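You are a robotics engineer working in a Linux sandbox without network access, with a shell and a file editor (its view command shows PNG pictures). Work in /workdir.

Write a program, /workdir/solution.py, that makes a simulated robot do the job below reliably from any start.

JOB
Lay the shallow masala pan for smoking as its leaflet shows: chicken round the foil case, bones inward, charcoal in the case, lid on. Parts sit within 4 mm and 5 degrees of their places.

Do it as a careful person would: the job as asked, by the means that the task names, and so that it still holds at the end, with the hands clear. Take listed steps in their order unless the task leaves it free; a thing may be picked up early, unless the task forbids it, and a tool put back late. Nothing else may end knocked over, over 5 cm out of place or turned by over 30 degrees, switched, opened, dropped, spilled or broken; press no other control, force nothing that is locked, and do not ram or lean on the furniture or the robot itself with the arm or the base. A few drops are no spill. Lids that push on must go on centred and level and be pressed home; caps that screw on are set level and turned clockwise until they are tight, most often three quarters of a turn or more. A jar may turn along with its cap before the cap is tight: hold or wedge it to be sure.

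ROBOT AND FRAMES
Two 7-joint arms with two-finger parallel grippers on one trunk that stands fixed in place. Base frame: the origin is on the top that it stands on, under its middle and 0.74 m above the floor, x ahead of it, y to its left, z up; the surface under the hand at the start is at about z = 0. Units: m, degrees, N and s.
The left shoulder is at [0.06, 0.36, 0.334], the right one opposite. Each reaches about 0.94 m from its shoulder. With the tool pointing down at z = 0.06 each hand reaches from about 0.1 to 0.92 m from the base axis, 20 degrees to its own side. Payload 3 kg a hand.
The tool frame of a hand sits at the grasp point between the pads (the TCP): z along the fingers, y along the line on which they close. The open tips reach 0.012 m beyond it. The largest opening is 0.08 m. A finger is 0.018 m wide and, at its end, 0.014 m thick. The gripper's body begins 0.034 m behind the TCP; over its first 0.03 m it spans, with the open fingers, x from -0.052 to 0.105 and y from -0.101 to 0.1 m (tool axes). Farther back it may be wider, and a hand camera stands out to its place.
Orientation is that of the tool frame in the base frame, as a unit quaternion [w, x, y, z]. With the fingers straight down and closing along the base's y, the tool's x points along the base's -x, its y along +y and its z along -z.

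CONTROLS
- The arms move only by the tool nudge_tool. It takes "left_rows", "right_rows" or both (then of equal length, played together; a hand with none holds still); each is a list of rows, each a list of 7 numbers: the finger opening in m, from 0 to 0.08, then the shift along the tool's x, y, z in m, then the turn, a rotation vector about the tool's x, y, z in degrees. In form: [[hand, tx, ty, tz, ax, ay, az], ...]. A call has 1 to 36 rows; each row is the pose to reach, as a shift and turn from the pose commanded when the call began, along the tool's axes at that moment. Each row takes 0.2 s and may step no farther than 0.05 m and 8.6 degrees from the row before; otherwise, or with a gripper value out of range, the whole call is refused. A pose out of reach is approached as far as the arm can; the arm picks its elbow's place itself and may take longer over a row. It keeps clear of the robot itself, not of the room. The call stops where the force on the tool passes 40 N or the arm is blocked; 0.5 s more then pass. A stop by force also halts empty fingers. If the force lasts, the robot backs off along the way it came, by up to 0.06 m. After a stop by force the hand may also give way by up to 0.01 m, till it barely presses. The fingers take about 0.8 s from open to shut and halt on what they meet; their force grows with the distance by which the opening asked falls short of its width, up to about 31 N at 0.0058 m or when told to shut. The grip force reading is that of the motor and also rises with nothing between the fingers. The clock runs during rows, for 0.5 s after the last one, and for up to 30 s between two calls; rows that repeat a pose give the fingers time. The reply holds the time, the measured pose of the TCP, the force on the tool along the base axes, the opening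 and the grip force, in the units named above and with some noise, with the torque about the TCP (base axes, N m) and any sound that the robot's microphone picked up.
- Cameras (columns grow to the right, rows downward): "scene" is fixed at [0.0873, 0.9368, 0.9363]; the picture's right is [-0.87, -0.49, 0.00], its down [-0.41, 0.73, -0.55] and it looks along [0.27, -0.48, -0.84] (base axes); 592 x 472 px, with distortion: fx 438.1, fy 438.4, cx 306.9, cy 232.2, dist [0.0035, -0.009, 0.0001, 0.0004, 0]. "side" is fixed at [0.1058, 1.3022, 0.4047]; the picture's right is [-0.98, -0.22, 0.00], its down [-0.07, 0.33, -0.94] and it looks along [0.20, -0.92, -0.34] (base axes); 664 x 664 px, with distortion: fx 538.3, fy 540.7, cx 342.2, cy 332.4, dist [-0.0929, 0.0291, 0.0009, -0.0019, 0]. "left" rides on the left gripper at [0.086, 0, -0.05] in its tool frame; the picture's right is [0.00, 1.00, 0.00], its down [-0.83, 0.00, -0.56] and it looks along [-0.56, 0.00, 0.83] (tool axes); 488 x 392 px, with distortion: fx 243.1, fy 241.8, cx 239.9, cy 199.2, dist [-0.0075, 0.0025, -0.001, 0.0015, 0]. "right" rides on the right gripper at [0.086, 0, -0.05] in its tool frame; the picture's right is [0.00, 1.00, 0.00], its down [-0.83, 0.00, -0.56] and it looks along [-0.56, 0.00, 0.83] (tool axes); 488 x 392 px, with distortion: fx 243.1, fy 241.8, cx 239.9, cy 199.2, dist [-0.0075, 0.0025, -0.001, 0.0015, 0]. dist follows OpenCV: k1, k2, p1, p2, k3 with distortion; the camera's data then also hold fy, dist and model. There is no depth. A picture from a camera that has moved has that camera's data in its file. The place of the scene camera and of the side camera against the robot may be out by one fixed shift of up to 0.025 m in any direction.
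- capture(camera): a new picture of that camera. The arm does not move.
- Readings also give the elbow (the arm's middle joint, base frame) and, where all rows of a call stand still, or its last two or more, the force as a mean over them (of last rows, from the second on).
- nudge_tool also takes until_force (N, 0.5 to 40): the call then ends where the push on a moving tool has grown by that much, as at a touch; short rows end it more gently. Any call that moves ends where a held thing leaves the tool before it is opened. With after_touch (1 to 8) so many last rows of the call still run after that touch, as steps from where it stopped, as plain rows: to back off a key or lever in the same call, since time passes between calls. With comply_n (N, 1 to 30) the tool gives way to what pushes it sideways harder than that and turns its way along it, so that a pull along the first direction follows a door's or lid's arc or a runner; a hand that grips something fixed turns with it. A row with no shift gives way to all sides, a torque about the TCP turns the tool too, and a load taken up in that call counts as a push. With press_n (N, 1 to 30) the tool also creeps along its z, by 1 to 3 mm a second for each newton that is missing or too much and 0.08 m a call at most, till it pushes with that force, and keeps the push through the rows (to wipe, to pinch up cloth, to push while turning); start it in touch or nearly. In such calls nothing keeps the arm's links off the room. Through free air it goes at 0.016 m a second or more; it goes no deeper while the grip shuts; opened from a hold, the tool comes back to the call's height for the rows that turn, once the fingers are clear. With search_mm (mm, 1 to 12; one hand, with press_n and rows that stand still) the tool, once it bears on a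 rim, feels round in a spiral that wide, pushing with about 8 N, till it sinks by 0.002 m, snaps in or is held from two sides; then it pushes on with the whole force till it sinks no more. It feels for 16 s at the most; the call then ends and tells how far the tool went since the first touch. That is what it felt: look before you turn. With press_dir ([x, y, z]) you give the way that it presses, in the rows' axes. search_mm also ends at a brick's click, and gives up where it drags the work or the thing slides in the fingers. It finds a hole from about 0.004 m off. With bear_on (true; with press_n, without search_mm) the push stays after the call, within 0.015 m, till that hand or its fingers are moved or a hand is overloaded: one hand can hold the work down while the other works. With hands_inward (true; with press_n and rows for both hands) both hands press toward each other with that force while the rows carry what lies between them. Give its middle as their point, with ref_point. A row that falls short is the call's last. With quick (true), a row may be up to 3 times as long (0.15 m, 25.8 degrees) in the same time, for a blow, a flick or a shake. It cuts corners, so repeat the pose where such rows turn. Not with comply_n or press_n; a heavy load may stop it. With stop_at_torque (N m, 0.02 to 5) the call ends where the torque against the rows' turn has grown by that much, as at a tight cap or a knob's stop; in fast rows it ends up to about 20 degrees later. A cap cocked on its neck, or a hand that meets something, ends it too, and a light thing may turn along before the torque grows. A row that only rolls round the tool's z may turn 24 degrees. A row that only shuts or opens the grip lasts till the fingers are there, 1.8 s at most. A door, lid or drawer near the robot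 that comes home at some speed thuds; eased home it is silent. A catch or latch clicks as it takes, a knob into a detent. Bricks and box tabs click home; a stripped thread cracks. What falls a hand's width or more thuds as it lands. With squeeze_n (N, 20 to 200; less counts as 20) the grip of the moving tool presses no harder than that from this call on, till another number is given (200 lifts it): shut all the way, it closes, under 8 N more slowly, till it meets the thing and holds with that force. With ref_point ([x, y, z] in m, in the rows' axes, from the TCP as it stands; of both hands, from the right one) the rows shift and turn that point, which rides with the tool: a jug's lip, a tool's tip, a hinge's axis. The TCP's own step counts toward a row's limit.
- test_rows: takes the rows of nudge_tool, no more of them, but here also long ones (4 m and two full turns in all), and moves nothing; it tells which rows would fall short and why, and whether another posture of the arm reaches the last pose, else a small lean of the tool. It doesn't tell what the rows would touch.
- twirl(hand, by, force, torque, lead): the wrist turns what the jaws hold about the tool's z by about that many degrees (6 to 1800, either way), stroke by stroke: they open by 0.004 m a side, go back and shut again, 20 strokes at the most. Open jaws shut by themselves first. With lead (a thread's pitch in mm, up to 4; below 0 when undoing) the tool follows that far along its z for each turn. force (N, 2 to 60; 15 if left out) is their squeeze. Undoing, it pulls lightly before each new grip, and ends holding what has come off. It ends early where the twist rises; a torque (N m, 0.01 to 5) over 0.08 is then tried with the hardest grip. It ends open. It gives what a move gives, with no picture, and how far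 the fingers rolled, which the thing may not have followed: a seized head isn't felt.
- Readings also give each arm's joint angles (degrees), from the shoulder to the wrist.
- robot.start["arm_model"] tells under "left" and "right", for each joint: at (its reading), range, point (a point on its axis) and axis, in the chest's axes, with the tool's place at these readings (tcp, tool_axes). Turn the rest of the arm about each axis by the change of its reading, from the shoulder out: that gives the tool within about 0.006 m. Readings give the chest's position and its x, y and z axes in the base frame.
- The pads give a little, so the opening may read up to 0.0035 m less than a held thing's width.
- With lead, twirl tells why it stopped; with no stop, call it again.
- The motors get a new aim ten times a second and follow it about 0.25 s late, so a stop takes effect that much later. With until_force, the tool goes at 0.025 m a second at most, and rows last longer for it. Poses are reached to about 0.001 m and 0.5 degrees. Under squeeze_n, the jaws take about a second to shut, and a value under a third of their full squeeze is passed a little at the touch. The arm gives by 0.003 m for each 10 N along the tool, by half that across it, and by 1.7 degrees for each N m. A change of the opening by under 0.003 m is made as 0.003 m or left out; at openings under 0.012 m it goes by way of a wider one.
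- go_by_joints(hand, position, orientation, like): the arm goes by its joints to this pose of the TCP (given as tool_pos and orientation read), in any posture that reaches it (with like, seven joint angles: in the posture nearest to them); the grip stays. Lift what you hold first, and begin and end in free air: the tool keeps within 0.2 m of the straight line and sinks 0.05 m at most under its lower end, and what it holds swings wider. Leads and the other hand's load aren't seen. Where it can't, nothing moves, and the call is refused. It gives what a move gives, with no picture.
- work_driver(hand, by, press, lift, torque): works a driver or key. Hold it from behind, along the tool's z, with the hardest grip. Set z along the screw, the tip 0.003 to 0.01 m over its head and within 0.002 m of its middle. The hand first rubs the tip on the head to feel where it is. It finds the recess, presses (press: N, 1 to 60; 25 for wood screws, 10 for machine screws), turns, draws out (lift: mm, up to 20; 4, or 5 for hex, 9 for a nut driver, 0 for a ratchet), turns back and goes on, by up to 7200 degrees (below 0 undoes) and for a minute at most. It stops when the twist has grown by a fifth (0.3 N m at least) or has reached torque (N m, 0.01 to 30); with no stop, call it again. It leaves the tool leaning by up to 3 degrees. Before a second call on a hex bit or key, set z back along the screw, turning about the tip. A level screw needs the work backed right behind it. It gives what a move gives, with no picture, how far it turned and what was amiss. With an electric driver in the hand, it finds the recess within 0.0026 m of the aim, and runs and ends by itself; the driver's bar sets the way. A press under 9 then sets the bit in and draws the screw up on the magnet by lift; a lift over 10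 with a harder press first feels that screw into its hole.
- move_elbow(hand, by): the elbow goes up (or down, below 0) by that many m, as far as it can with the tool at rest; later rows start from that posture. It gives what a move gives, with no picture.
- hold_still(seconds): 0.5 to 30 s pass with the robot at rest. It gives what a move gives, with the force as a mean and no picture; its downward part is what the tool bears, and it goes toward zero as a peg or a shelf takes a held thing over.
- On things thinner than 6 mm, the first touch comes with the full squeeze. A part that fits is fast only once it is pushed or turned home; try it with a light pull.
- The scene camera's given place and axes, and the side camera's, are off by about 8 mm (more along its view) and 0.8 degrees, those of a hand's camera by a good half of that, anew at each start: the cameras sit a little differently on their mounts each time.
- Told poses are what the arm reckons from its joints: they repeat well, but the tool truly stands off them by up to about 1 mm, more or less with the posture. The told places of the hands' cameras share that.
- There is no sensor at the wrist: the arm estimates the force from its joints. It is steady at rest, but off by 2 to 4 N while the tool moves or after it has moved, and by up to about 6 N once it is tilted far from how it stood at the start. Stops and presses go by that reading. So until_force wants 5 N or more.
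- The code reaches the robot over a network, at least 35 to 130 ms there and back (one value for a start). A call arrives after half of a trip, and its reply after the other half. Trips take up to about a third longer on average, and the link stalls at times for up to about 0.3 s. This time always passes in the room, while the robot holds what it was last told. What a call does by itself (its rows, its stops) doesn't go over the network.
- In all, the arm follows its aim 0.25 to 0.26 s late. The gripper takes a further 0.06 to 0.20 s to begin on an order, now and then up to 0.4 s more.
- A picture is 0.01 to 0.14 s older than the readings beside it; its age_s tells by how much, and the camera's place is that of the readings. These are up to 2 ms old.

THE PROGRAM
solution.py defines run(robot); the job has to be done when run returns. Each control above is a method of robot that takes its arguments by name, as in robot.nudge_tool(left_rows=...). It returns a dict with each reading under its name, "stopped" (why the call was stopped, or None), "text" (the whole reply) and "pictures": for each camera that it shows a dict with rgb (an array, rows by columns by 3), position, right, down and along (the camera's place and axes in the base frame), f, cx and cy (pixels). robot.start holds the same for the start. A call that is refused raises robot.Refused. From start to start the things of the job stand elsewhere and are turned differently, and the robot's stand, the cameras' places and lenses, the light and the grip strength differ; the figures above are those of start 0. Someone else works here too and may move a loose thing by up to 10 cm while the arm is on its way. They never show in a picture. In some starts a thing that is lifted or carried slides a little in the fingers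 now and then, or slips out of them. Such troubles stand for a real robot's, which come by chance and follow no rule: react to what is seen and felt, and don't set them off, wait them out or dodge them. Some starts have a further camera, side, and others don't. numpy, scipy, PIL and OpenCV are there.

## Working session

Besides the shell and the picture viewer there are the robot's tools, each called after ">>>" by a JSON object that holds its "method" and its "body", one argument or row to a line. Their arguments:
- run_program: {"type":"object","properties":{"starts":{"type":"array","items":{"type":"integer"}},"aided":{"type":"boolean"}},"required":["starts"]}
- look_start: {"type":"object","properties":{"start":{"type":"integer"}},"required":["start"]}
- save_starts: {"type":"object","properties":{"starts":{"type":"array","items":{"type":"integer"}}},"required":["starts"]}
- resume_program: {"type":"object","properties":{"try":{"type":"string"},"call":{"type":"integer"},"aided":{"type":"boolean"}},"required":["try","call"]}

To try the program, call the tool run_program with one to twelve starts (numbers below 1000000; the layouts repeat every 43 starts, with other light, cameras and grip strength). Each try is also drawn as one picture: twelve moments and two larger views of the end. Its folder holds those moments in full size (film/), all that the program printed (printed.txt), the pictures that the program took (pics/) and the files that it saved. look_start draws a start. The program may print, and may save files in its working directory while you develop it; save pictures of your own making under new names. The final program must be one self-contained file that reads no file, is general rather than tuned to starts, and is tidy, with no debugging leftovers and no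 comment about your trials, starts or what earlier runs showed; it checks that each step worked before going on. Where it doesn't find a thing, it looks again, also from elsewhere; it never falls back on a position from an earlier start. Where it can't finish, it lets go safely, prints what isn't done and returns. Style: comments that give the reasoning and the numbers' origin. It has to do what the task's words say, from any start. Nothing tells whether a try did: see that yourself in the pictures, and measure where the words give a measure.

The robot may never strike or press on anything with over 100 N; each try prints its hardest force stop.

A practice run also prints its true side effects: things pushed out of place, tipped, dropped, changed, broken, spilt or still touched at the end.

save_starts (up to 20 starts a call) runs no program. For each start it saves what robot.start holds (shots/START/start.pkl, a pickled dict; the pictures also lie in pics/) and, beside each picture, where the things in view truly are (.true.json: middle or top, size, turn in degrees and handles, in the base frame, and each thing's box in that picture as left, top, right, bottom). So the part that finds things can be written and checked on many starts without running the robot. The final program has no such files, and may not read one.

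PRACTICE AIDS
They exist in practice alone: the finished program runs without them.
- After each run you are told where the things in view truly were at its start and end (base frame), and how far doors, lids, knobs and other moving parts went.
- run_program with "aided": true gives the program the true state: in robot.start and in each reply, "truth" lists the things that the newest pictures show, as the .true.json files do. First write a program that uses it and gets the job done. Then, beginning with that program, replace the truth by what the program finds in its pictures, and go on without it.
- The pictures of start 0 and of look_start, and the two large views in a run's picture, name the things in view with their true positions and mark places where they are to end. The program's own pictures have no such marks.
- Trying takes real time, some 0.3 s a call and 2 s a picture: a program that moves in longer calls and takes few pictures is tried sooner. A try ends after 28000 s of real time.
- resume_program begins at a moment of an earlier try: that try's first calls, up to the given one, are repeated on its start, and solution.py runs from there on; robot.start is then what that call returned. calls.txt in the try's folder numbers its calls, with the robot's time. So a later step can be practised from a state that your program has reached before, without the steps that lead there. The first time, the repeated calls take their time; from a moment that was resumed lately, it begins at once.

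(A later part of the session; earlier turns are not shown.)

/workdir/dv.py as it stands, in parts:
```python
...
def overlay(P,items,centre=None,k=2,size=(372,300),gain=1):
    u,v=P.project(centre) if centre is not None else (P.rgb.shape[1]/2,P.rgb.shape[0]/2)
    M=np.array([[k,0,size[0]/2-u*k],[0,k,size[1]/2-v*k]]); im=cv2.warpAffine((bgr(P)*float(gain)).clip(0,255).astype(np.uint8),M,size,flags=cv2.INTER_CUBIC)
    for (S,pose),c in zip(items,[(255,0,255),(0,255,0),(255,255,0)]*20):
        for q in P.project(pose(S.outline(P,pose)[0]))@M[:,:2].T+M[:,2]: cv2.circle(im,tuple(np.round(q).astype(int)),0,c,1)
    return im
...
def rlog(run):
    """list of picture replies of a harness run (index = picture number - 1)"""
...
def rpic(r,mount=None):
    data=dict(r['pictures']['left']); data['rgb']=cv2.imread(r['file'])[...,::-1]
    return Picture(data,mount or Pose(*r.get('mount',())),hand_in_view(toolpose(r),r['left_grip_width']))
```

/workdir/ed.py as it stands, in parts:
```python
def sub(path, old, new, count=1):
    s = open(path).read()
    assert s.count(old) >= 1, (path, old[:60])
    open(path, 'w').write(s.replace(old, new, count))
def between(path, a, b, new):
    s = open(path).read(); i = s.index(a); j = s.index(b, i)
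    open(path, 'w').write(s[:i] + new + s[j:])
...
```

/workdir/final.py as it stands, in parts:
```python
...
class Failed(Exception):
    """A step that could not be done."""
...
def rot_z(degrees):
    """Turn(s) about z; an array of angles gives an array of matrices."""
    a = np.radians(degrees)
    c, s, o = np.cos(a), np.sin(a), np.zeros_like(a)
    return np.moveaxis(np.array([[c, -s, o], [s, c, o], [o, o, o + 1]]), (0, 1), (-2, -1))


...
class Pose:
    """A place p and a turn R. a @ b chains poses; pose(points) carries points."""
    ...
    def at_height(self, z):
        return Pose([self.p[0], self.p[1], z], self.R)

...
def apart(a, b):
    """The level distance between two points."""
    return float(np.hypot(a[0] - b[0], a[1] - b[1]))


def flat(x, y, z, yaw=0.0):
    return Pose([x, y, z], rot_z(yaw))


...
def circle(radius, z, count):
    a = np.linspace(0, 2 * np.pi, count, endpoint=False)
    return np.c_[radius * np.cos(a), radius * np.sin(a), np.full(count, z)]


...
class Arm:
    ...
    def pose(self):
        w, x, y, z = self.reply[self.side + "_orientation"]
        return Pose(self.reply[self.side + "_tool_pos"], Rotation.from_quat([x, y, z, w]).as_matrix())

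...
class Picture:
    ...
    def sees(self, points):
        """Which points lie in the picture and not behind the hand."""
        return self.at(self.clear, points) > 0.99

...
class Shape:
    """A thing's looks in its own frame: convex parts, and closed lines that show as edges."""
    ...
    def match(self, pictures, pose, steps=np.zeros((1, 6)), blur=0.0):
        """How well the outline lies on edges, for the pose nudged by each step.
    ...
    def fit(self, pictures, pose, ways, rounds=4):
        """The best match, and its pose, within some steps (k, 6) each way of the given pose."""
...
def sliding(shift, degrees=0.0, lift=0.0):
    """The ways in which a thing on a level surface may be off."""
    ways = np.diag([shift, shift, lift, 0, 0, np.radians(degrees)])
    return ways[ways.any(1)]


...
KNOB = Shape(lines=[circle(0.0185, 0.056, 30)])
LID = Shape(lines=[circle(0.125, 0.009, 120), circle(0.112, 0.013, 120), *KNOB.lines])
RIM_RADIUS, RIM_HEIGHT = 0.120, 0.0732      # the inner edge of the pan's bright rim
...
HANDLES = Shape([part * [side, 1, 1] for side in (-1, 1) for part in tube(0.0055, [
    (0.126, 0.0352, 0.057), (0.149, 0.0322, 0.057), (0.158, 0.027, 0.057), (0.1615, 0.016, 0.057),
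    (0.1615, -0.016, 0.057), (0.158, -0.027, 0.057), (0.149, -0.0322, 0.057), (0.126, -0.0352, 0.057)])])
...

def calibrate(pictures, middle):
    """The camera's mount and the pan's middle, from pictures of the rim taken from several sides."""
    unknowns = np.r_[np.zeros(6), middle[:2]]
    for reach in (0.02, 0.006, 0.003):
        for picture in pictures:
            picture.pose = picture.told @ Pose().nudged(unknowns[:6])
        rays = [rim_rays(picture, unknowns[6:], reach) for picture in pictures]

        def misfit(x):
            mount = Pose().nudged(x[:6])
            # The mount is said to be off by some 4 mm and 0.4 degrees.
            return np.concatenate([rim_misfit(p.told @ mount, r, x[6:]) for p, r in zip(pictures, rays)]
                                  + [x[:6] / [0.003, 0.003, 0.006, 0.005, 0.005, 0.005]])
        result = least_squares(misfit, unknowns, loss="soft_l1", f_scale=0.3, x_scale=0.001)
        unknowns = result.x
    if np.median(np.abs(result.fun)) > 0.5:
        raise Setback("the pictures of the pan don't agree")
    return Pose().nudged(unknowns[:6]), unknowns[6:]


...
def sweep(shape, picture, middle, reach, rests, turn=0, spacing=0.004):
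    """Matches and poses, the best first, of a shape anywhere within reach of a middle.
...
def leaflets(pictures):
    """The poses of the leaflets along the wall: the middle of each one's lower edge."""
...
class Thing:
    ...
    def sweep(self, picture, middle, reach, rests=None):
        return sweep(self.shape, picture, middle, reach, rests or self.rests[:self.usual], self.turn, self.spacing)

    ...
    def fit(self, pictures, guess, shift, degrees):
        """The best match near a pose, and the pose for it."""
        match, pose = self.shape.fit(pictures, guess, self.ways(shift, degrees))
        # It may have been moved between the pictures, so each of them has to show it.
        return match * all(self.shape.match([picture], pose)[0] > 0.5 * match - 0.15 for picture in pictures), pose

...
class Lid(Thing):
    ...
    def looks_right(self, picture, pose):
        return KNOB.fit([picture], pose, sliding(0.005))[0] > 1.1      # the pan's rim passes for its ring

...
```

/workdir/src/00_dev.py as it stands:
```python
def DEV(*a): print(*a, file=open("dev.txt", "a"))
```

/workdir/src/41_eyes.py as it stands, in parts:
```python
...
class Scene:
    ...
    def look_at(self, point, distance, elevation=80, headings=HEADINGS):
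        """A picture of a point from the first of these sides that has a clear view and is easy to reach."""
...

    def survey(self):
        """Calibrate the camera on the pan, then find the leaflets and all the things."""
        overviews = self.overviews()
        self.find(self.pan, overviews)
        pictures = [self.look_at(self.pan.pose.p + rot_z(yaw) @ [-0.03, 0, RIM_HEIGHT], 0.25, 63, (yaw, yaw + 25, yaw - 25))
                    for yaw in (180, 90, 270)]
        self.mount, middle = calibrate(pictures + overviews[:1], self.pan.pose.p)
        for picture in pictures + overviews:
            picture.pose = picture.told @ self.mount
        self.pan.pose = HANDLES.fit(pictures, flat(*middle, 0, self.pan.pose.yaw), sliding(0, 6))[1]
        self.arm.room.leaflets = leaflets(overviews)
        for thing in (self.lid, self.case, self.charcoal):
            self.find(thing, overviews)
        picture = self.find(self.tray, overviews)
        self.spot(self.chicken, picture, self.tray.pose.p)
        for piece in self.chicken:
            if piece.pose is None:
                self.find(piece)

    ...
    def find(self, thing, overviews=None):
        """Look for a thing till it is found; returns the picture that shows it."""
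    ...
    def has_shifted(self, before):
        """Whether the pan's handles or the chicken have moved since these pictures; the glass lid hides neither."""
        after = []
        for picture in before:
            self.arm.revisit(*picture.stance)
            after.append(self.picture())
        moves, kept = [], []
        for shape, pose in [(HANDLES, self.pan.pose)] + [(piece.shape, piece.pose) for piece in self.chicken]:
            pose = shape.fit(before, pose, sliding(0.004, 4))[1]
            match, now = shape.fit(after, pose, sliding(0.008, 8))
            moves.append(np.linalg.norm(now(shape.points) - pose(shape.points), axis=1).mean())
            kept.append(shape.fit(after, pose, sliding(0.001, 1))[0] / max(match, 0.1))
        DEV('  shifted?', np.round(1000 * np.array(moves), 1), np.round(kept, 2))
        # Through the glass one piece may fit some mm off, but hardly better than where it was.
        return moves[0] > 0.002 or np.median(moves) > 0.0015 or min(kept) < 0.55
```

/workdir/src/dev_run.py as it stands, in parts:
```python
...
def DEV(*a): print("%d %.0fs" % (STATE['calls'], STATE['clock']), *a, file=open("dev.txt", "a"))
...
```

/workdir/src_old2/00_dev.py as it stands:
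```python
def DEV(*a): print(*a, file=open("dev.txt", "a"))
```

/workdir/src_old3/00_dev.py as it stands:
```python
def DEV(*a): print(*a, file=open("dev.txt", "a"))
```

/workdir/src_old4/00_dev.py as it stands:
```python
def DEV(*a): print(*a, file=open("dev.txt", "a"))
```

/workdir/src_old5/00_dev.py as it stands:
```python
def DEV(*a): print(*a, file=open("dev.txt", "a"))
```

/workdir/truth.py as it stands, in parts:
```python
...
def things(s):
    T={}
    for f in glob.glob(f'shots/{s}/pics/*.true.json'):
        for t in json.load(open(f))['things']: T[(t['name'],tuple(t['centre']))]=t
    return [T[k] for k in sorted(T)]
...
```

```bash
cd /workdir; cat > y1.py <<'E'
from dv import *
L=rlog('055_start1055')
r=L[136]; P=rpic(r)
print([ (t['name'],t['centre'],t['tilt']) for t in r['truth'] if 'lid' in t['name'] or 'masala' in t['name']])
lid=Lid(); g=np.array([0.344,0.45,0.067])
for m,p in lid.sweep(P,g,0.2)[:4]:
    print(m,p.p, KNOB.fit([P],p,sliding(0.005))[0])
p=Pose([0.343,0.45,0.067])
print(LID.fit([P],p,sliding(0.004)), KNOB.fit([P],p,sliding(0.005))[0])
im=np.hstack([overlay(P,[],g,k=2,size=(600,600)),overlay(P,[(LID,p)],g,k=2,size=(600,600))])
cv2.imwrite('v/a.png',im)
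E
python3 y1.py
```

```text
[('shallow masala pan', [0.343, 0.45, 0.038], 0), ('domed pan lid', [0.343, 0.45, 0.096], 0)]
1.481440419938522 [0.344    0.449616 0.067   ] 0.958719683387104
0.20880727500226617 [0.26864 0.4524  0.067  ] 0.581487115471066
0.2011983905555665 [0.285184 0.639728 0.067   ] 0.18097912154210422
0.17757583449851796 [0.287072 0.51256  0.067   ] 0.46686783742052634
(1.4827811434859934, <dv.Pose object at 0x7faa881f8c50>) 0.9594254778499478
```

View /workdir/v/a.png

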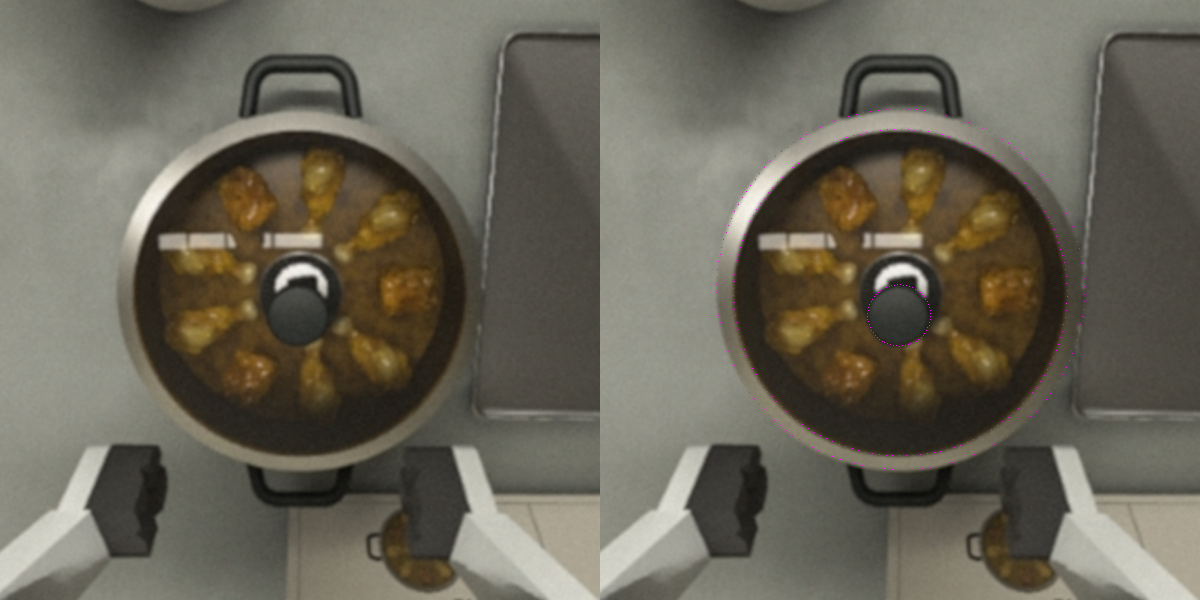

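```bash
cd /workdir; cat > y2.py <<'E'
from dv import *
import os
RING=Shape(lines=[circle(0.112, 0.013, 120)])
res={0:[],1:[]}
for d in sorted(glob.glob('runs/05[2-5]_*')):
    try: L=rlog(os.path.basename(d))
    except Exception as e: continue
    n={0:0,1:0}
    for r in L[:0:-1]:
        if not any(k in r['tag'] for k in ('look_into_pan','has_shifted','find')): continue
        pan=[t for t in r.get('truth',[]) if 'masala' in t['name']]
        if not pan: continue
        c=np.array(pan[0]['centre']); lid=[t for t in r['truth'] if 'lid' in t['name'] and apart(t['centre'],c)<0.01]
        k=int(bool(lid))
        if n[k]>=2: continue
        P=rpic(r)
        if P.sees(circle(0.12,0.075,50)+np.r_[c[:2],0]).mean()<0.6: continue
        n[k]+=1
        m,p=LID.fit([P],Pose([c[0],c[1],0.067]),sliding(0.012))
        res[k].append((m,KNOB.fit([P],p,sliding(0.005))[0],RING.match([P],p)[0]))
for k in res:
    a=np.array(res[k]); print(k,len(a)); print(np.percentile(a,[0,2,10,50,90,98,100],axis=0).round(2).T)
E
python3 y2.py
```

```text
0 80
[[0.31 0.32 0.35 0.39 0.45 0.63 0.66]
 [0.02 0.05 0.12 0.39 0.53 0.67 0.95]
 [0.3  0.31 0.37 0.52 0.68 0.89 0.95]]
1 74
[[0.96 0.98 1.07 1.25 1.44 1.52 1.69]
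 [0.14 0.87 0.99 1.2  1.39 1.52 1.67]
 [0.86 1.29 1.38 1.57 1.8  1.95 2.02]]
```

```bash
cd /workdir; cat > y3.py <<'E'
from dv import *
import os
res={0:[],1:[]}
for d in sorted(glob.glob('runs/04[6-9]_*')+glob.glob('runs/05[0-5]_*')):
    try: L=rlog(os.path.basename(d))
    except Exception as e: continue
    for r in L[1:14]:
        if 'find' not in r['tag']: continue
        P=rpic(r)
        for k,name in ((0,'masala'),(1,'lid')):
            t=[t for t in r.get('truth',[]) if name in t['name']]
            if not t: continue
            c=np.array(t[0]['centre'])
            if apart(P.pose.p,c)>0.2: continue
            if k==0:
                # where the rim shows on the table
                v=np.r_[c[:2],0.073]-P.pose.p; c=P.pose.p+v*(0.009-P.pose.p[2])/v[2]
            m,p=LID.fit([P],Pose([c[0],c[1],0]),sliding(0.03 if k==0 else 0.008))
            res[k].append((m,KNOB.fit([P],p,sliding(0.005))[0]))
for k in res:
    a=np.array(res[k]); print(k,len(a)); print(np.percentile(a,[0,2,10,50,90,98,100],axis=0).round(2).T)
E
python3 y3.py
```

```text
0 118
[[0.   0.   0.   0.47 0.63 0.68 0.69]
 [0.   0.   0.   0.22 0.31 0.42 0.54]]
1 133
[[0.   0.   0.12 1.55 1.76 1.83 1.92]
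 [0.   0.   0.   1.66 2.24 2.32 2.43]]
```

```bash
cd /workdir; cat build.sh; cat src/10_base.py src/20_motion.py
```

```text
#!/bin/bash
# build.sh [final]
cd /workdir; cat src/10_base.py src/20_motion.py src/3*.py src/4*.py > final.py
if [ "$1" = final ]; then cp final.py solution.py; else cat final.py src/dev_run.py $1 > solution.py; fi
python3 -m py_compile solution.py; python3 -m pyflakes final.py 2>/dev/null; wc -l solution.py
from collections import namedtuple
from contextlib import suppress
from copy import copy
from functools import cached_property

import cv2
import numpy as np
from scipy import ndimage
from scipy.optimize import least_squares
from scipy.spatial.distance import cdist
from scipy.spatial.transform import Rotation


class Failed(Exception):
    """A step that could not be done."""


class Setback(Failed):
    """A step that went amiss, and that a new look and a new try may mend."""


class Misjudged(Setback):
    """A closer look has shown that a thing lies otherwise than the move was planned for."""


# ---------------------------------------------------------------- geometry

def rot_z(degrees):
    """Turn(s) about z; an array of angles gives an array of matrices."""
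    a = np.radians(degrees)
    c, s, o = np.cos(a), np.sin(a), np.zeros_like(a)
    return np.moveaxis(np.array([[c, -s, o], [s, c, o], [o, o, o + 1]]), (0, 1), (-2, -1))


def rot_y(degrees):
    a = np.radians(degrees)
    c, s, o = np.cos(a), np.sin(a), np.zeros_like(a)
    return np.moveaxis(np.array([[c, o, s], [o, o + 1, o], [-s, o, c]]), (0, 1), (-2, -1))


def rot_x(degrees):
    return rot_z(-90) @ rot_y(degrees) @ rot_z(90)


def rot_vec(radians):
    return cv2.Rodrigues(np.asarray(radians, float))[0]


class Pose:
    """A place p and a turn R. a @ b chains poses; pose(points) carries points."""

    def __init__(self, p=(0, 0, 0), R=np.eye(3)):
        self.p, self.R = np.array(p, float), np.array(R, float)

    def __matmul__(self, other):
        return Pose(self(other.p), self.R @ other.R)

    def __call__(self, points):
        return np.asarray(points) @ self.R.T + self.p

    def inv(self):
        return Pose(-self.R.T @ self.p, self.R.T)

    def shifted(self, by):
        return Pose(self.p + by, self.R)

    def at_height(self, z):
        return Pose([self.p[0], self.p[1], z], self.R)

    def nudged(self, step):
        """Shifted by step[:3] and turned about its own origin by step[3:] (outer axes)."""
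        return Pose(self.p + step[:3], rot_vec(step[3:]) @ self.R)

    def toward(self, other, count):
        """So many even steps along the straight way to another pose."""
        change = np.r_[other.p - self.p, Rotation.from_matrix(other.R @ self.R.T).as_rotvec()]
        return [self.nudged(change * (i + 1) / count) for i in range(count)]

    def gap(self, other):
        """Distance in m and angle in degrees to another pose."""
        angle = Rotation.from_matrix(self.R.T @ other.R).magnitude()
        return float(np.linalg.norm(self.p - other.p)), float(np.degrees(angle))

    @property
    def yaw(self):
        return heading(self.R[:, 0])


def heading(vector):
    return float(np.degrees(np.arctan2(vector[1], vector[0])))


def apart(a, b):
    """The level distance between two points."""
    return float(np.hypot(a[0] - b[0], a[1] - b[1]))


def flat(x, y, z, yaw=0.0):
    return Pose([x, y, z], rot_z(yaw))


def pointing_down(yaw, lean=0.0):
    """Tool axes with the fingers down and the hand's camera out toward the heading yaw.

    A positive lean tips the hand away from that heading, which lifts the camera.
    """
    return rot_z(yaw) @ rot_y(-lean) @ np.diag([1.0, -1.0, -1.0])


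def circle(radius, z, count):
    a = np.linspace(0, 2 * np.pi, count, endpoint=False)
    return np.c_[radius * np.cos(a), radius * np.sin(a), np.full(count, z)]


def segment_distance(points, a, b):
    """Distance of points (..., n, 3) from the segment(s) a-b (..., 3)."""
    a, b = np.asarray(a, float)[..., None, :], np.asarray(b, float)[..., None, :]
    t = ((points - a) * (b - a)).sum(-1) / ((b - a) ** 2).sum(-1)
    return np.linalg.norm(points - a - np.clip(t, 0, 1)[..., None] * (b - a), axis=-1)


def thinned(points, spacing):
    """One of the points for each cube of that size."""
    return points[np.unique(np.round(points / spacing), axis=0, return_index=True)[1]]


# ---------------------------------------------------------------- the arms

# The chain of start["arm_model"] with all joints at zero: axes alternate between z and y.
UPPER_ARM = np.array([0.0825, 0.0, 0.316])
FOREARM = np.array([-0.0825, 0.0, 0.384])
WRIST_TO_TCP = np.array([-0.088, 0.0, 0.207])
CAMERA_AT = np.array([0.086, 0.0, -0.05])
TIP_REACH, FINGER_HALF_WIDTH, FINGER_THICKNESS = 0.012, 0.009, 0.014
TRAVEL_GAP = 0.012      # kept from everything on a way by joints
MOST_ROWS = 36
NO_LOAD = np.zeros((0, 4))
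WALL_X = 0.735          # where the top meets the wall behind it


def hand_balls(opening):
    """The hand as balls (x, y, z, radius) in the tool frame, from its given spans and from feeling its edges."""
    balls = []
    for side in (-1, 1):
        y = side * (opening / 2 + FINGER_THICKNESS / 2)
        balls += [(x, y, 0.005, 0.007) for x in (-0.003, 0.003)]
        balls += [(0, y + side * 0.001, -0.008, 0.009), (0, y + side * 0.005, -0.024, 0.011)]
    balls += [(x, y, -0.042, 0.0075) for x in (-0.0124, 0.0124) for y in np.linspace(-0.0905, 0.0905, 13)]
    balls += [(0, y, -0.072, 0.029) for y in np.linspace(-0.074, 0.074, 7)]
    balls += [(-0.036, 0, -0.066, 0.017), (-0.036, 0, -0.09, 0.017),      # cable plug
              (-0.047, 0, -0.051, 0.007),
              (0.086, 0, -0.054, 0.022), (0.055, 0, -0.075, 0.012),       # camera and its stalk
              (0, 0, -0.13, 0.046), (0, 0.065, -0.128, 0.032), (0, -0.03, -0.128, 0.03),
              (0, 0, -0.18, 0.05), (0, 0, -0.225, 0.052)]                 # flange and last joint
    return np.array(balls)


class Arm:
    """One arm: its kinematics, its ways through the room and the calls that move it."""

    def __init__(self, robot, side, room):
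        self.robot, self.side, self.room = robot, side, room
        model = robot.start["arm_model"][side]
        self.limits = np.array(model["range"], float)
        self.shoulder = np.array(robot.start["chest position"]) + model["point"][0]
        self.sense = np.sign(model["axis"][0][2])    # the left arm's z joints count backward
        self.load = NO_LOAD                          # balls round what the hand holds
        self.held_width = 0.0                        # how wide that was between the pads
        self.random = np.random.default_rng(0)
        self.reply = robot.start
        self.opening = min(self.width, 0.08)         # the commanded opening

    # -- readings

    @property
    def pose(self):
        w, x, y, z = self.reply[self.side + "_orientation"]
        return Pose(self.reply[self.side + "_tool_pos"], Rotation.from_quat([x, y, z, w]).as_matrix())

    @property
    def joints(self):
        return np.array(self.reply[self.side + "_joint angles"], float)

    @property
    def width(self):
        return float(self.reply[self.side + "_grip_width"])

    def note(self, reply):
        """Take in a reply. The fingers keep squeezing, so they close up if the load is gone."""
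        self.reply = reply
        if len(self.load) and self.width < self.held_width - 0.012:
            self.load = NO_LOAD
            raise Setback("it has slipped out of the fingers")

    # -- kinematics

    def frames(self, q):
        """TCP, tool axes, elbow and wrist for joint angles (n, 7)."""
        upper = rot_z(self.sense * q[:, 0]) @ rot_y(q[:, 1]) @ rot_z(self.sense * q[:, 2])
        fore = upper @ rot_y(q[:, 3])
        hand = fore @ rot_z(self.sense * q[:, 4]) @ rot_y(q[:, 5])
        elbow = self.shoulder + upper @ UPPER_ARM
        wrist = elbow + fore @ FOREARM
        return wrist + hand @ WRIST_TO_TCP, hand @ rot_z(self.sense * q[:, 6]), elbow, wrist

    def postures(self, pose):
        """All postures for a pose: four for each angle of the last joint, NaN where there is none."""
        q7 = np.arange(self.limits[6, 0] + 2, self.limits[6, 1], 3.0)
        hand = pose.R @ rot_z(-self.sense * q7)
        span = pose.p - hand @ WRIST_TO_TCP - self.shoulder
        a, b = np.linalg.norm(UPPER_ARM), np.linalg.norm(FOREARM)
        found = []
        with np.errstate(invalid="ignore"):
            # The distance from shoulder to wrist fixes the elbow's bend; the same vector,
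            # seen from the forearm and from the hand, then fixes the two wrist joints.
            q4 = np.degrees(np.arccos(((span ** 2).sum(1) - a * a - b * b) / (2 * a * b))
                            + np.arctan2(UPPER_ARM[0], UPPER_ARM[2]) - np.arctan2(FOREARM[0], FOREARM[2]))
            in_fore = rot_y(-q4) @ UPPER_ARM + FOREARM
            in_hand = np.einsum("nij,ni->nj", hand, span)
            for wrist_way in (1, -1):
                q6 = np.degrees(wrist_way * np.arccos(in_fore[:, 2] / np.hypot(in_hand[:, 0], in_hand[:, 2]))
                                - np.arctan2(in_hand[:, 0], in_hand[:, 2]))
                bent = np.einsum("nij,nj->ni", rot_y(q6), in_hand)
                q5 = np.degrees(np.arctan2(0, in_fore[:, 0]) - np.arctan2(bent[:, 1], bent[:, 0]))
                upper = hand @ rot_y(-q6) @ rot_z(-q5) @ rot_y(-q4)
                for way in (1, -1):
                    q1 = np.degrees(np.arctan2(way * upper[:, 1, 2], way * upper[:, 0, 2]))
                    q2 = way * np.degrees(np.arccos(upper[:, 2, 2]))
                    q3 = np.degrees(np.arctan2(way * upper[:, 2, 1], -way * upper[:, 2, 0]))
                    found.append(np.c_[self.sense * q1, q2, self.sense * q3, q4, self.sense * q5, q6, q7])
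        middle = self.limits.mean(1)
        return (np.vstack(found) - middle + 180) % 360 - 180 + middle

    def slack(self, q):
        """Degrees to the nearest joint limit."""
        return np.nan_to_num(np.minimum(q - self.limits[:, 0], self.limits[:, 1] - q).min(-1), nan=-1.0)

    # -- clearance

    def balls(self, q, hand):
        """Centres (n, m, 3) and radii of the hand's balls and of those round forearm and upper arm."""
        tcp, axes, elbow, wrist = self.frames(q)
        joint7 = tcp - axes[:, :, 2] * WRIST_TO_TCP[2]
        links = [(wrist + joint7) / 2] + [wrist + (elbow - wrist) * t for t in (0, 0.15, 0.3, 0.5, 0.75, 1)]
        links.append((elbow + self.shoulder) / 2)
        centres = np.concatenate([tcp[:, None] + np.einsum("nij,mj->nmi", axes, hand[:, :3]),
                                  np.stack(links, 1)], 1)
        # The wrist and the forearm's lower part bulge to one side, hence their larger balls.
        return centres, np.r_[hand[:, 3], 0.06, 0.085, 0.09, 0.075, 0.075, 0.08, 0.11, 0.08]

    def clearance(self, q, load=None, reaching=False):
        """The least gap of each posture to the room, the other arm and this arm itself.

        The links are to stay above the loose things, and so is the hand unless it is reaching for one.
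        """
        hand = np.vstack([self.load if load is None else load, hand_balls(0.08)])
        centres, radii = self.balls(q, hand)
        floors = np.where((np.arange(len(radii)) < len(hand)) & reaching, -1.0, self.room.floor(centres))
        gaps = np.minimum(self.room.distance(centres), centres[..., 2] - floors) - radii
        other = self.room.arms["right" if self.side == "left" else "left"]
        theirs, their_radii = other.balls(other.joints[None], hand_balls(0.08))
        big = their_radii > 0.019
        between = cdist(centres.reshape(-1, 3), theirs[0, big]) - their_radii[big]
        gaps = np.minimum(gaps, between.min(1).reshape(gaps.shape) - radii - 0.02)
        gaps = np.minimum(gaps, segment_distance(centres, other.shoulder * [1, 1, 0], other.shoulder) - 0.13 - radii)

        # Against itself only the hand and the wrist count: the joint limits part the rest.
        outer, outer_radii = centres[:, :-6], radii[:-6]
        cross = rot_z(self.sense * q[:, 0]) @ np.array([0, 0.065, 0])
        foot = self.shoulder * [1, 1, 0.1]
        _, _, elbow, wrist = self.frames(q)
        own = np.minimum.reduce([
            segment_distance(outer, self.shoulder * [1, 1, 0], self.shoulder) - 0.075,
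            segment_distance(outer, foot - [0.01, 0, 0], foot - [0.08, 0, 0]) - 0.10,
            segment_distance(outer, self.shoulder - cross, self.shoulder + cross) - 0.07,
            segment_distance(outer, np.broadcast_to(self.shoulder, elbow.shape), elbow) - 0.07]) - outer_radii
        palm = len(hand) - 2
        folded = segment_distance(centres[:, :palm], elbow, wrist + (elbow - wrist) * 0.2) - 0.07 - radii[:palm]
        return np.minimum.reduce([gaps.min(1), own.min(1), folded.min(1)])

    # -- planning

    def options(self, stroke, load=None):
        """Postures at stroke[0] from which the arm can follow the stroke's poses, with their costs.

        Near its own column the arm has little slack, and no one posture reaches all of
        the pan; so each stroke gets the posture that keeps farthest from the limits.
        """
        poses = [stroke[0]]
        for a, b in zip(stroke, stroke[1:]):
            poses += a.toward(b, int(np.ceil(a.gap(b)[0] / 0.03 + 1e-6)))
        after = None
        for i, pose in reversed(list(enumerate(poses))):
            q = self.postures(pose)
            q = q[self.slack(q) > 1.5]
            if len(q) and i == 0:
                q = q[self.clearance(q, load) > TRAVEL_GAP]
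            gaps = self.clearance(q, NO_LOAD, reaching=True) if len(q) else np.zeros(0)
            # Slack beyond 15 degrees gains nothing; an elbow swung far to the side is awkward;
            # and the robot may refuse to come within 0.03 of itself.
            cost = (12 * np.maximum(0, 15 - self.slack(q)) + 2 * np.maximum(0, np.abs(q[:, 1]) - 55)
                    + np.where(gaps > 0.002, 4000 * np.maximum(0, 0.03 - gaps), np.inf))
            if after is not None:
                swing = np.abs(q[:, None] - after[0]).max(-1)
                onward = np.maximum(after[1], cost[:, None]) + np.where(swing < 22, swing ** 2 / 10, np.inf)
                cost = onward.min(1, initial=np.inf)
            after = q[np.isfinite(cost)], cost[np.isfinite(cost)]
        return after

    def effort(self, stroke, load=None):
        """How awkward a stroke is at best; infinite if the arm can't do it."""
        return self.options(stroke, load)[1].min(initial=np.inf)

    def way_is_free(self, a, b, gap):
        q = np.linspace(a, b, int(np.abs(b - a).max() / 2.5) + 2)
        if self.clearance(q[::4]).min() < gap or self.clearance(q).min() < gap:
            return False
        # What is carried stays within 60 degrees of hanging straight down.
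        return not len(self.load) or self.frames(q)[1][:, 2, 2].max() < -np.cos(np.radians(60))

    def plan(self, goal):
        """A free way in joint space: two random trees grown toward each other, then shortened."""
        start = self.joints
        gap = min(TRAVEL_GAP, self.clearance(np.array([start, goal])).min() - 0.002)
        way = [start, goal] if self.way_is_free(start, goal, gap) else None
        trees = [[[start]], [[goal]]]
        for turn in range(0 if way else 600):
            sample = start + (goal - start) * self.random.random() + self.random.normal(0, 12 + turn / 8, 7)
            sample = np.clip(sample, self.limits[:, 0] + 10, self.limits[:, 1] - 10)
            if self.clearance(sample[None])[0] < TRAVEL_GAP:
                continue
            joined = []
            for tree in trees:
                branch = min(tree, key=lambda b: np.abs(b[-1] - sample).sum())
                if self.way_is_free(branch[-1], sample, gap):
                    tree.append(branch + [sample])
                    joined.append(branch)
            if len(joined) == 2:
                way = joined[0] + [sample] + joined[1][::-1]
                break
        i = 0
        while way and i + 2 < len(way):
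            if self.way_is_free(way[i], way[i + 2], gap):
                del way[i + 1]
            else:
                i += 1
        return way

    # -- moving

    def travel(self, stroke):
        """Go by joints to stroke[0], in a posture from which the arm can follow the whole stroke."""
        distance, angle = self.pose.gap(stroke[0])
        if distance < 0.02 and angle < 15 and self.can_follow(stroke) and self.move(stroke[0]):
            return
        postures, cost = self.options(stroke)
        for _ in range(8):
            if not np.isfinite(cost).any():
                break
            goal = postures[np.argmin(cost + 0.35 * np.abs(postures - self.joints).sum(1))]
            alike = np.abs(postures - goal).max(1) < 30
            way = self.plan(goal)
            if way and not self.follow(way):
                cost[alike] += 40
                continue
            if way and self.move(stroke[0]) and (len(stroke) == 1 or self.can_follow(stroke[1:])):
                return
            cost[alike] = np.inf
        raise Setback("the %s arm finds no way to %s" % (self.side, stroke[-1].p.round(3)))

    def revisit(self, pose, joints):
        """Go back to a pose in the same posture, where the arm errs as it did; another may differ by 3 mm."""
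        way = self.plan(joints)
        if not (way and self.follow(way) and self.move(pose)):
            self.travel([pose])

    def follow(self, way):
        """Follow a way in joint space; False if the arm has left it.

        go_by_joints picks its own way on a long move, so it is led in short legs. Where it
        refuses a leg, rows take the hand along the same line and the arm places the elbow.
        """
        legs = [way[0]]
        for a, b in zip(way, way[1:]):
            legs += list(np.linspace(a, b, int(np.ceil(np.abs(b - a).max() / 35 + 1e-6)) + 1)[1:])
        for a, b in zip(legs, legs[1:]):
            if np.abs(self.joints - a).max() > 25:
                return False
            poses = [Pose(p, R) for p, R in zip(*self.frames(np.linspace(a, b, 4)[1:])[:2])]
            x, y, z, w = Rotation.from_matrix(poses[-1].R).as_quat().tolist()
            try:
                self.note(self.robot.go_by_joints(hand=self.side, position=poses[-1].p.tolist(),
                                                  orientation=[w, x, y, z], like=b.tolist()))
            except self.robot.Refused:
                if not self.move(*poses):
                    return False
            if self.reply["stopped"]:
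                return False
        return True

    def steps(self, poses, step):
        """Even steps along straight lines from the tool's pose through the given ones."""
        steps = []
        for a, b in zip([self.pose, *poses], poses):
            distance, angle = a.gap(b)
            steps += a.toward(b, int(max(1, np.ceil(distance / step), np.ceil(angle / 7))))
        return steps

    def rows(self, steps):
        """Counted from the measured pose, rows also make up for what the arm lags behind its aim."""
        rows = [self.pose.inv() @ step for step in steps]
        return {self.side + "_rows": [[self.opening, *row.p.tolist(),
                                       *Rotation.from_matrix(row.R).as_rotvec(degrees=True).tolist()] for row in rows]}

    def can_follow(self, poses):
        reply = self.robot.test_rows(**self.rows(self.steps(poses, 0.03)[:MOST_ROWS]))
        return "every row is in reach" in reply["text"]

    def move(self, *poses, step=0.03, **limits):
        """Move in straight lines; False if the tool was stopped or fell short."""
        steps = self.steps(poses, step)
        for first in range(0, len(steps), MOST_ROWS):
            part = steps[first:first + MOST_ROWS]
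            self.note(self.robot.nudge_tool(**self.rows(part), **limits))
            distance, angle = self.pose.gap(part[-1])
            if self.reply["stopped"] or distance > 0.006 or angle > 3:
                return False
        return True

    def set_grip(self, opening, **limits):
        self.opening = float(np.clip(opening, 0.0, 0.08))
        self.reply = self.robot.nudge_tool(**{self.side + "_rows": [[self.opening] + [0.0] * 6] * 2}, **limits)


def leaflet_distance(points):
    """A leaflet is a wedge behind its lower edge: 0.42 wide, 0.265 high, leaning back by 30 degrees."""
    x, y, z = np.moveaxis(points, -1, 0)
    outside = np.stack([0.5 * z - 0.866 * x, np.abs(y) - 0.21, z - 0.265])
    return np.linalg.norm(np.maximum(outside, 0), axis=0) + np.minimum(outside.max(0), 0)


class Room:
    """What the arms must keep clear of, beyond the top and the loose things on it."""

    def __init__(self, robot):
        self.arms = {side: Arm(robot, side, self) for side in ("left", "right")}
        self.leaflets = []
        self.covered = None     # the pan, while the lid may be on it

    def floor(self, points):
        """The height that no loose thing passes: the pan's rim is 0.075 high, the lid's knob on it 0.125."""
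        off = np.linalg.norm((points - self.covered.pose.p)[..., :2], axis=-1) if self.covered else 1.0
        return np.maximum(0.08, 0.14 - 0.45 * off)

    def distance(self, points):
        x, z = points[..., 0], points[..., 2]
        # The switch stands 0.015 out of the wall, from 0.38 up.
        gaps = WALL_X - x - 0.015 * (z > 0.33)
        # The mast rises from a clamp between the arms and leans back.
        gaps = np.minimum(gaps, segment_distance(points, [0, 0, 0], [-0.15, 0, 1.0]) - 0.09)
        # Until the leaflets have been seen, one may stand anywhere along the wall.
        seen = [leaflet.inv()(points) for leaflet in self.leaflets]
        return np.minimum.reduce([gaps, *map(leaflet_distance, seen or [points * [1, 0, 1] - [0.51, 0, 0]])])

    def hides(self, point, camera):
        """Whether a leaflet stands between the two."""
        sight = np.linspace(camera, point, 100)
        return any(leaflet_distance(leaflet.inv()(sight)).min() < 0 for leaflet in self.leaflets)
```

```bash
cd /workdir; cp -r src src_old6; cat > e30.py <<'E'
from ed import *
sub(T,"""        return KNOB.fit([picture], pose, sliding(0.005))[0] > 1.1      # the pan's rim passes for its ring""",
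"""        # The pan's rim may pass for its ring; but a knob matches from 0.85 up, and a bare pan below 0.7.
        return KNOB.fit([picture], pose, sliding(0.005))[0] > 0.7""")
sub(E,"""        DEV('  shifted?', np.round(1000 * np.array(moves), 1), np.round(kept, 2))
""","")
between(E,"    def survey(self):","        self.arm.room.leaflets = leaflets(overviews)",
'''    def calibrate(self):
        """Find the pan and calibrate the camera on its rim; returns the pictures from high above."""
        for _ in range(3):      # the pan may be moved between the pictures
            overviews = self.overviews()
            self.find(self.pan, overviews)
            with suppress(Setback):
                pictures = [self.look_at(self.pan.pose.p + rot_z(yaw) @ [-0.03, 0, RIM_HEIGHT], 0.25, 63,
                                         (yaw, yaw + 25, yaw - 25)) for yaw in (180, 90, 270)]
                self.mount, middle = mount_and_middle(pictures + overviews[:1], self.pan.pose.p)
                for picture in pictures + overviews:
                    picture.pose = picture.told @ self.mount
                self.pan.pose = HANDLES.fit(pictures, flat(*middle, 0, self.pan.pose.yaw), sliding(0, 6))[1]
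                return overviews
        raise Failed("the camera can't be calibrated on the pan")

    def survey(self):
        """Find the leaflets and all the things."""
        overviews = self.calibrate()
''')
sub(S,"def calibrate(pictures, middle):","def mount_and_middle(pictures, middle):")
s=open(B).read()
doc='''"""Lay the masala pan for smoking: foil case, drumsticks, chunks, charcoal, lid.

The left hand does all of it, by its own camera. That camera is first calibrated on the pan's rim,
and each thing is found by matching the outline of its shape to the edges in the pictures. A thing
is looked at on the way down to it and again after it has been set down, and is moved anew till it
is seen in its place. The whole pan is checked before the charcoal goes in, before the lid goes on,
and through the glass afterward.

Lengths are in m and angles in degrees. Poses are in the base frame, places in the pan's.
"""

'''
open(B,'w').write(doc+s)
E
python3 e30.py; cat ed.py; sed -n '/def calibrate/,/def spot/p' src/41_eyes.py; ./build.sh; awk 'length>120' final.py | wc -l;  awk 'length>125' final.py
```

```text
def sub(path, old, new, count=1):
    s = open(path).read()
    assert s.count(old) >= 1, (path, old[:60])
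    open(path, 'w').write(s.replace(old, new, count))
def between(path, a, b, new):
    s = open(path).read(); i = s.index(a); j = s.index(b, i)
    open(path, 'w').write(s[:i] + new + s[j:])
B,M,P,S,SP,T,E,C,H=['src/%s.py'%n for n in '10_base 20_motion 30_picture 31_shapes 32_spotting 40_things 41_eyes 42_cook dev_run'.split()]
    def calibrate(self):
        """Find the pan and calibrate the camera on its rim; returns the pictures from high above."""
        for _ in range(3):      # the pan may be moved between the pictures
            overviews = self.overviews()
            self.find(self.pan, overviews)
            with suppress(Setback):
                pictures = [self.look_at(self.pan.pose.p + rot_z(yaw) @ [-0.03, 0, RIM_HEIGHT], 0.25, 63,
                                         (yaw, yaw + 25, yaw - 25)) for yaw in (180, 90, 270)]
                self.mount, middle = mount_and_middle(pictures + overviews[:1], self.pan.pose.p)
                for picture in pictures + overviews:
                    picture.pose = picture.told @ self.mount
                self.pan.pose = HANDLES.fit(pictures, flat(*middle, 0, self.pan.pose.yaw), sliding(0, 6))[1]
                return overviews
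        raise Failed("the camera can't be calibrated on the pan")

    def survey(self):
        """Find the leaflets and all the things."""
        overviews = self.calibrate()
        self.arm.room.leaflets = leaflets(overviews)
        for thing in (self.lid, self.case, self.charcoal):
            self.find(thing, overviews)
        picture = self.find(self.tray, overviews)
        self.spot(self.chicken, picture, self.tray.pose.p)
        for piece in self.chicken:
            if piece.pose is None:
                self.find(piece)

    def spot(self, things, picture, middle):
1794 solution.py
4
            match, pose = thing.shape.fit(pictures, pose, sliding(0.02, 4 * (thing is self.tray), 0.02 * (thing is self.pan)))
                pose = HANDLES.fit(pictures, flat(*pose.p, thing.pose.yaw if thing.pose else 0), sliding(0, 88), 5)[1].at_height(0)
```

```bash
cd /workdir; cat > e31.py <<'E'
from ed import *
sub(E,"""            match, pose = thing.shape.fit(pictures, pose, sliding(0.02, 4 * (thing is self.tray), 0.02 * (thing is self.pan)))
""","""            ways = sliding(0.02, 4 * (thing is self.tray), 0.02 * (thing is self.pan))
            match, pose = thing.shape.fit(pictures, pose, ways)
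""")
sub(E,"""                pose = HANDLES.fit(pictures, flat(*pose.p, thing.pose.yaw if thing.pose else 0), sliding(0, 88), 5)[1].at_height(0)
""","""                pose = flat(*pose.p, thing.pose.yaw if thing.pose else 0)
                pose = HANDLES.fit(pictures, pose, sliding(0, 88), 5)[1].at_height(0)
""")
sub(T,"but a knob matches from 0.85 up, and a bare pan below 0.7.","but the knob matches from 0.85 up, and what lies in the pan far less.")
E
python3 e31.py; ./build.sh; awk 'length>120' final.py
```

```text
1796 solution.py
            rock = Pose([0, 0, -0.017], rot_vec(np.radians(lean) * np.cross([0, 0, 1], self.TIPS))) @ Pose([0, 0, 0.017])
        near = [other for other in self.laid if other is not self.scene.case and apart(other.pose.p, thing.pose.p) < 0.1]
```

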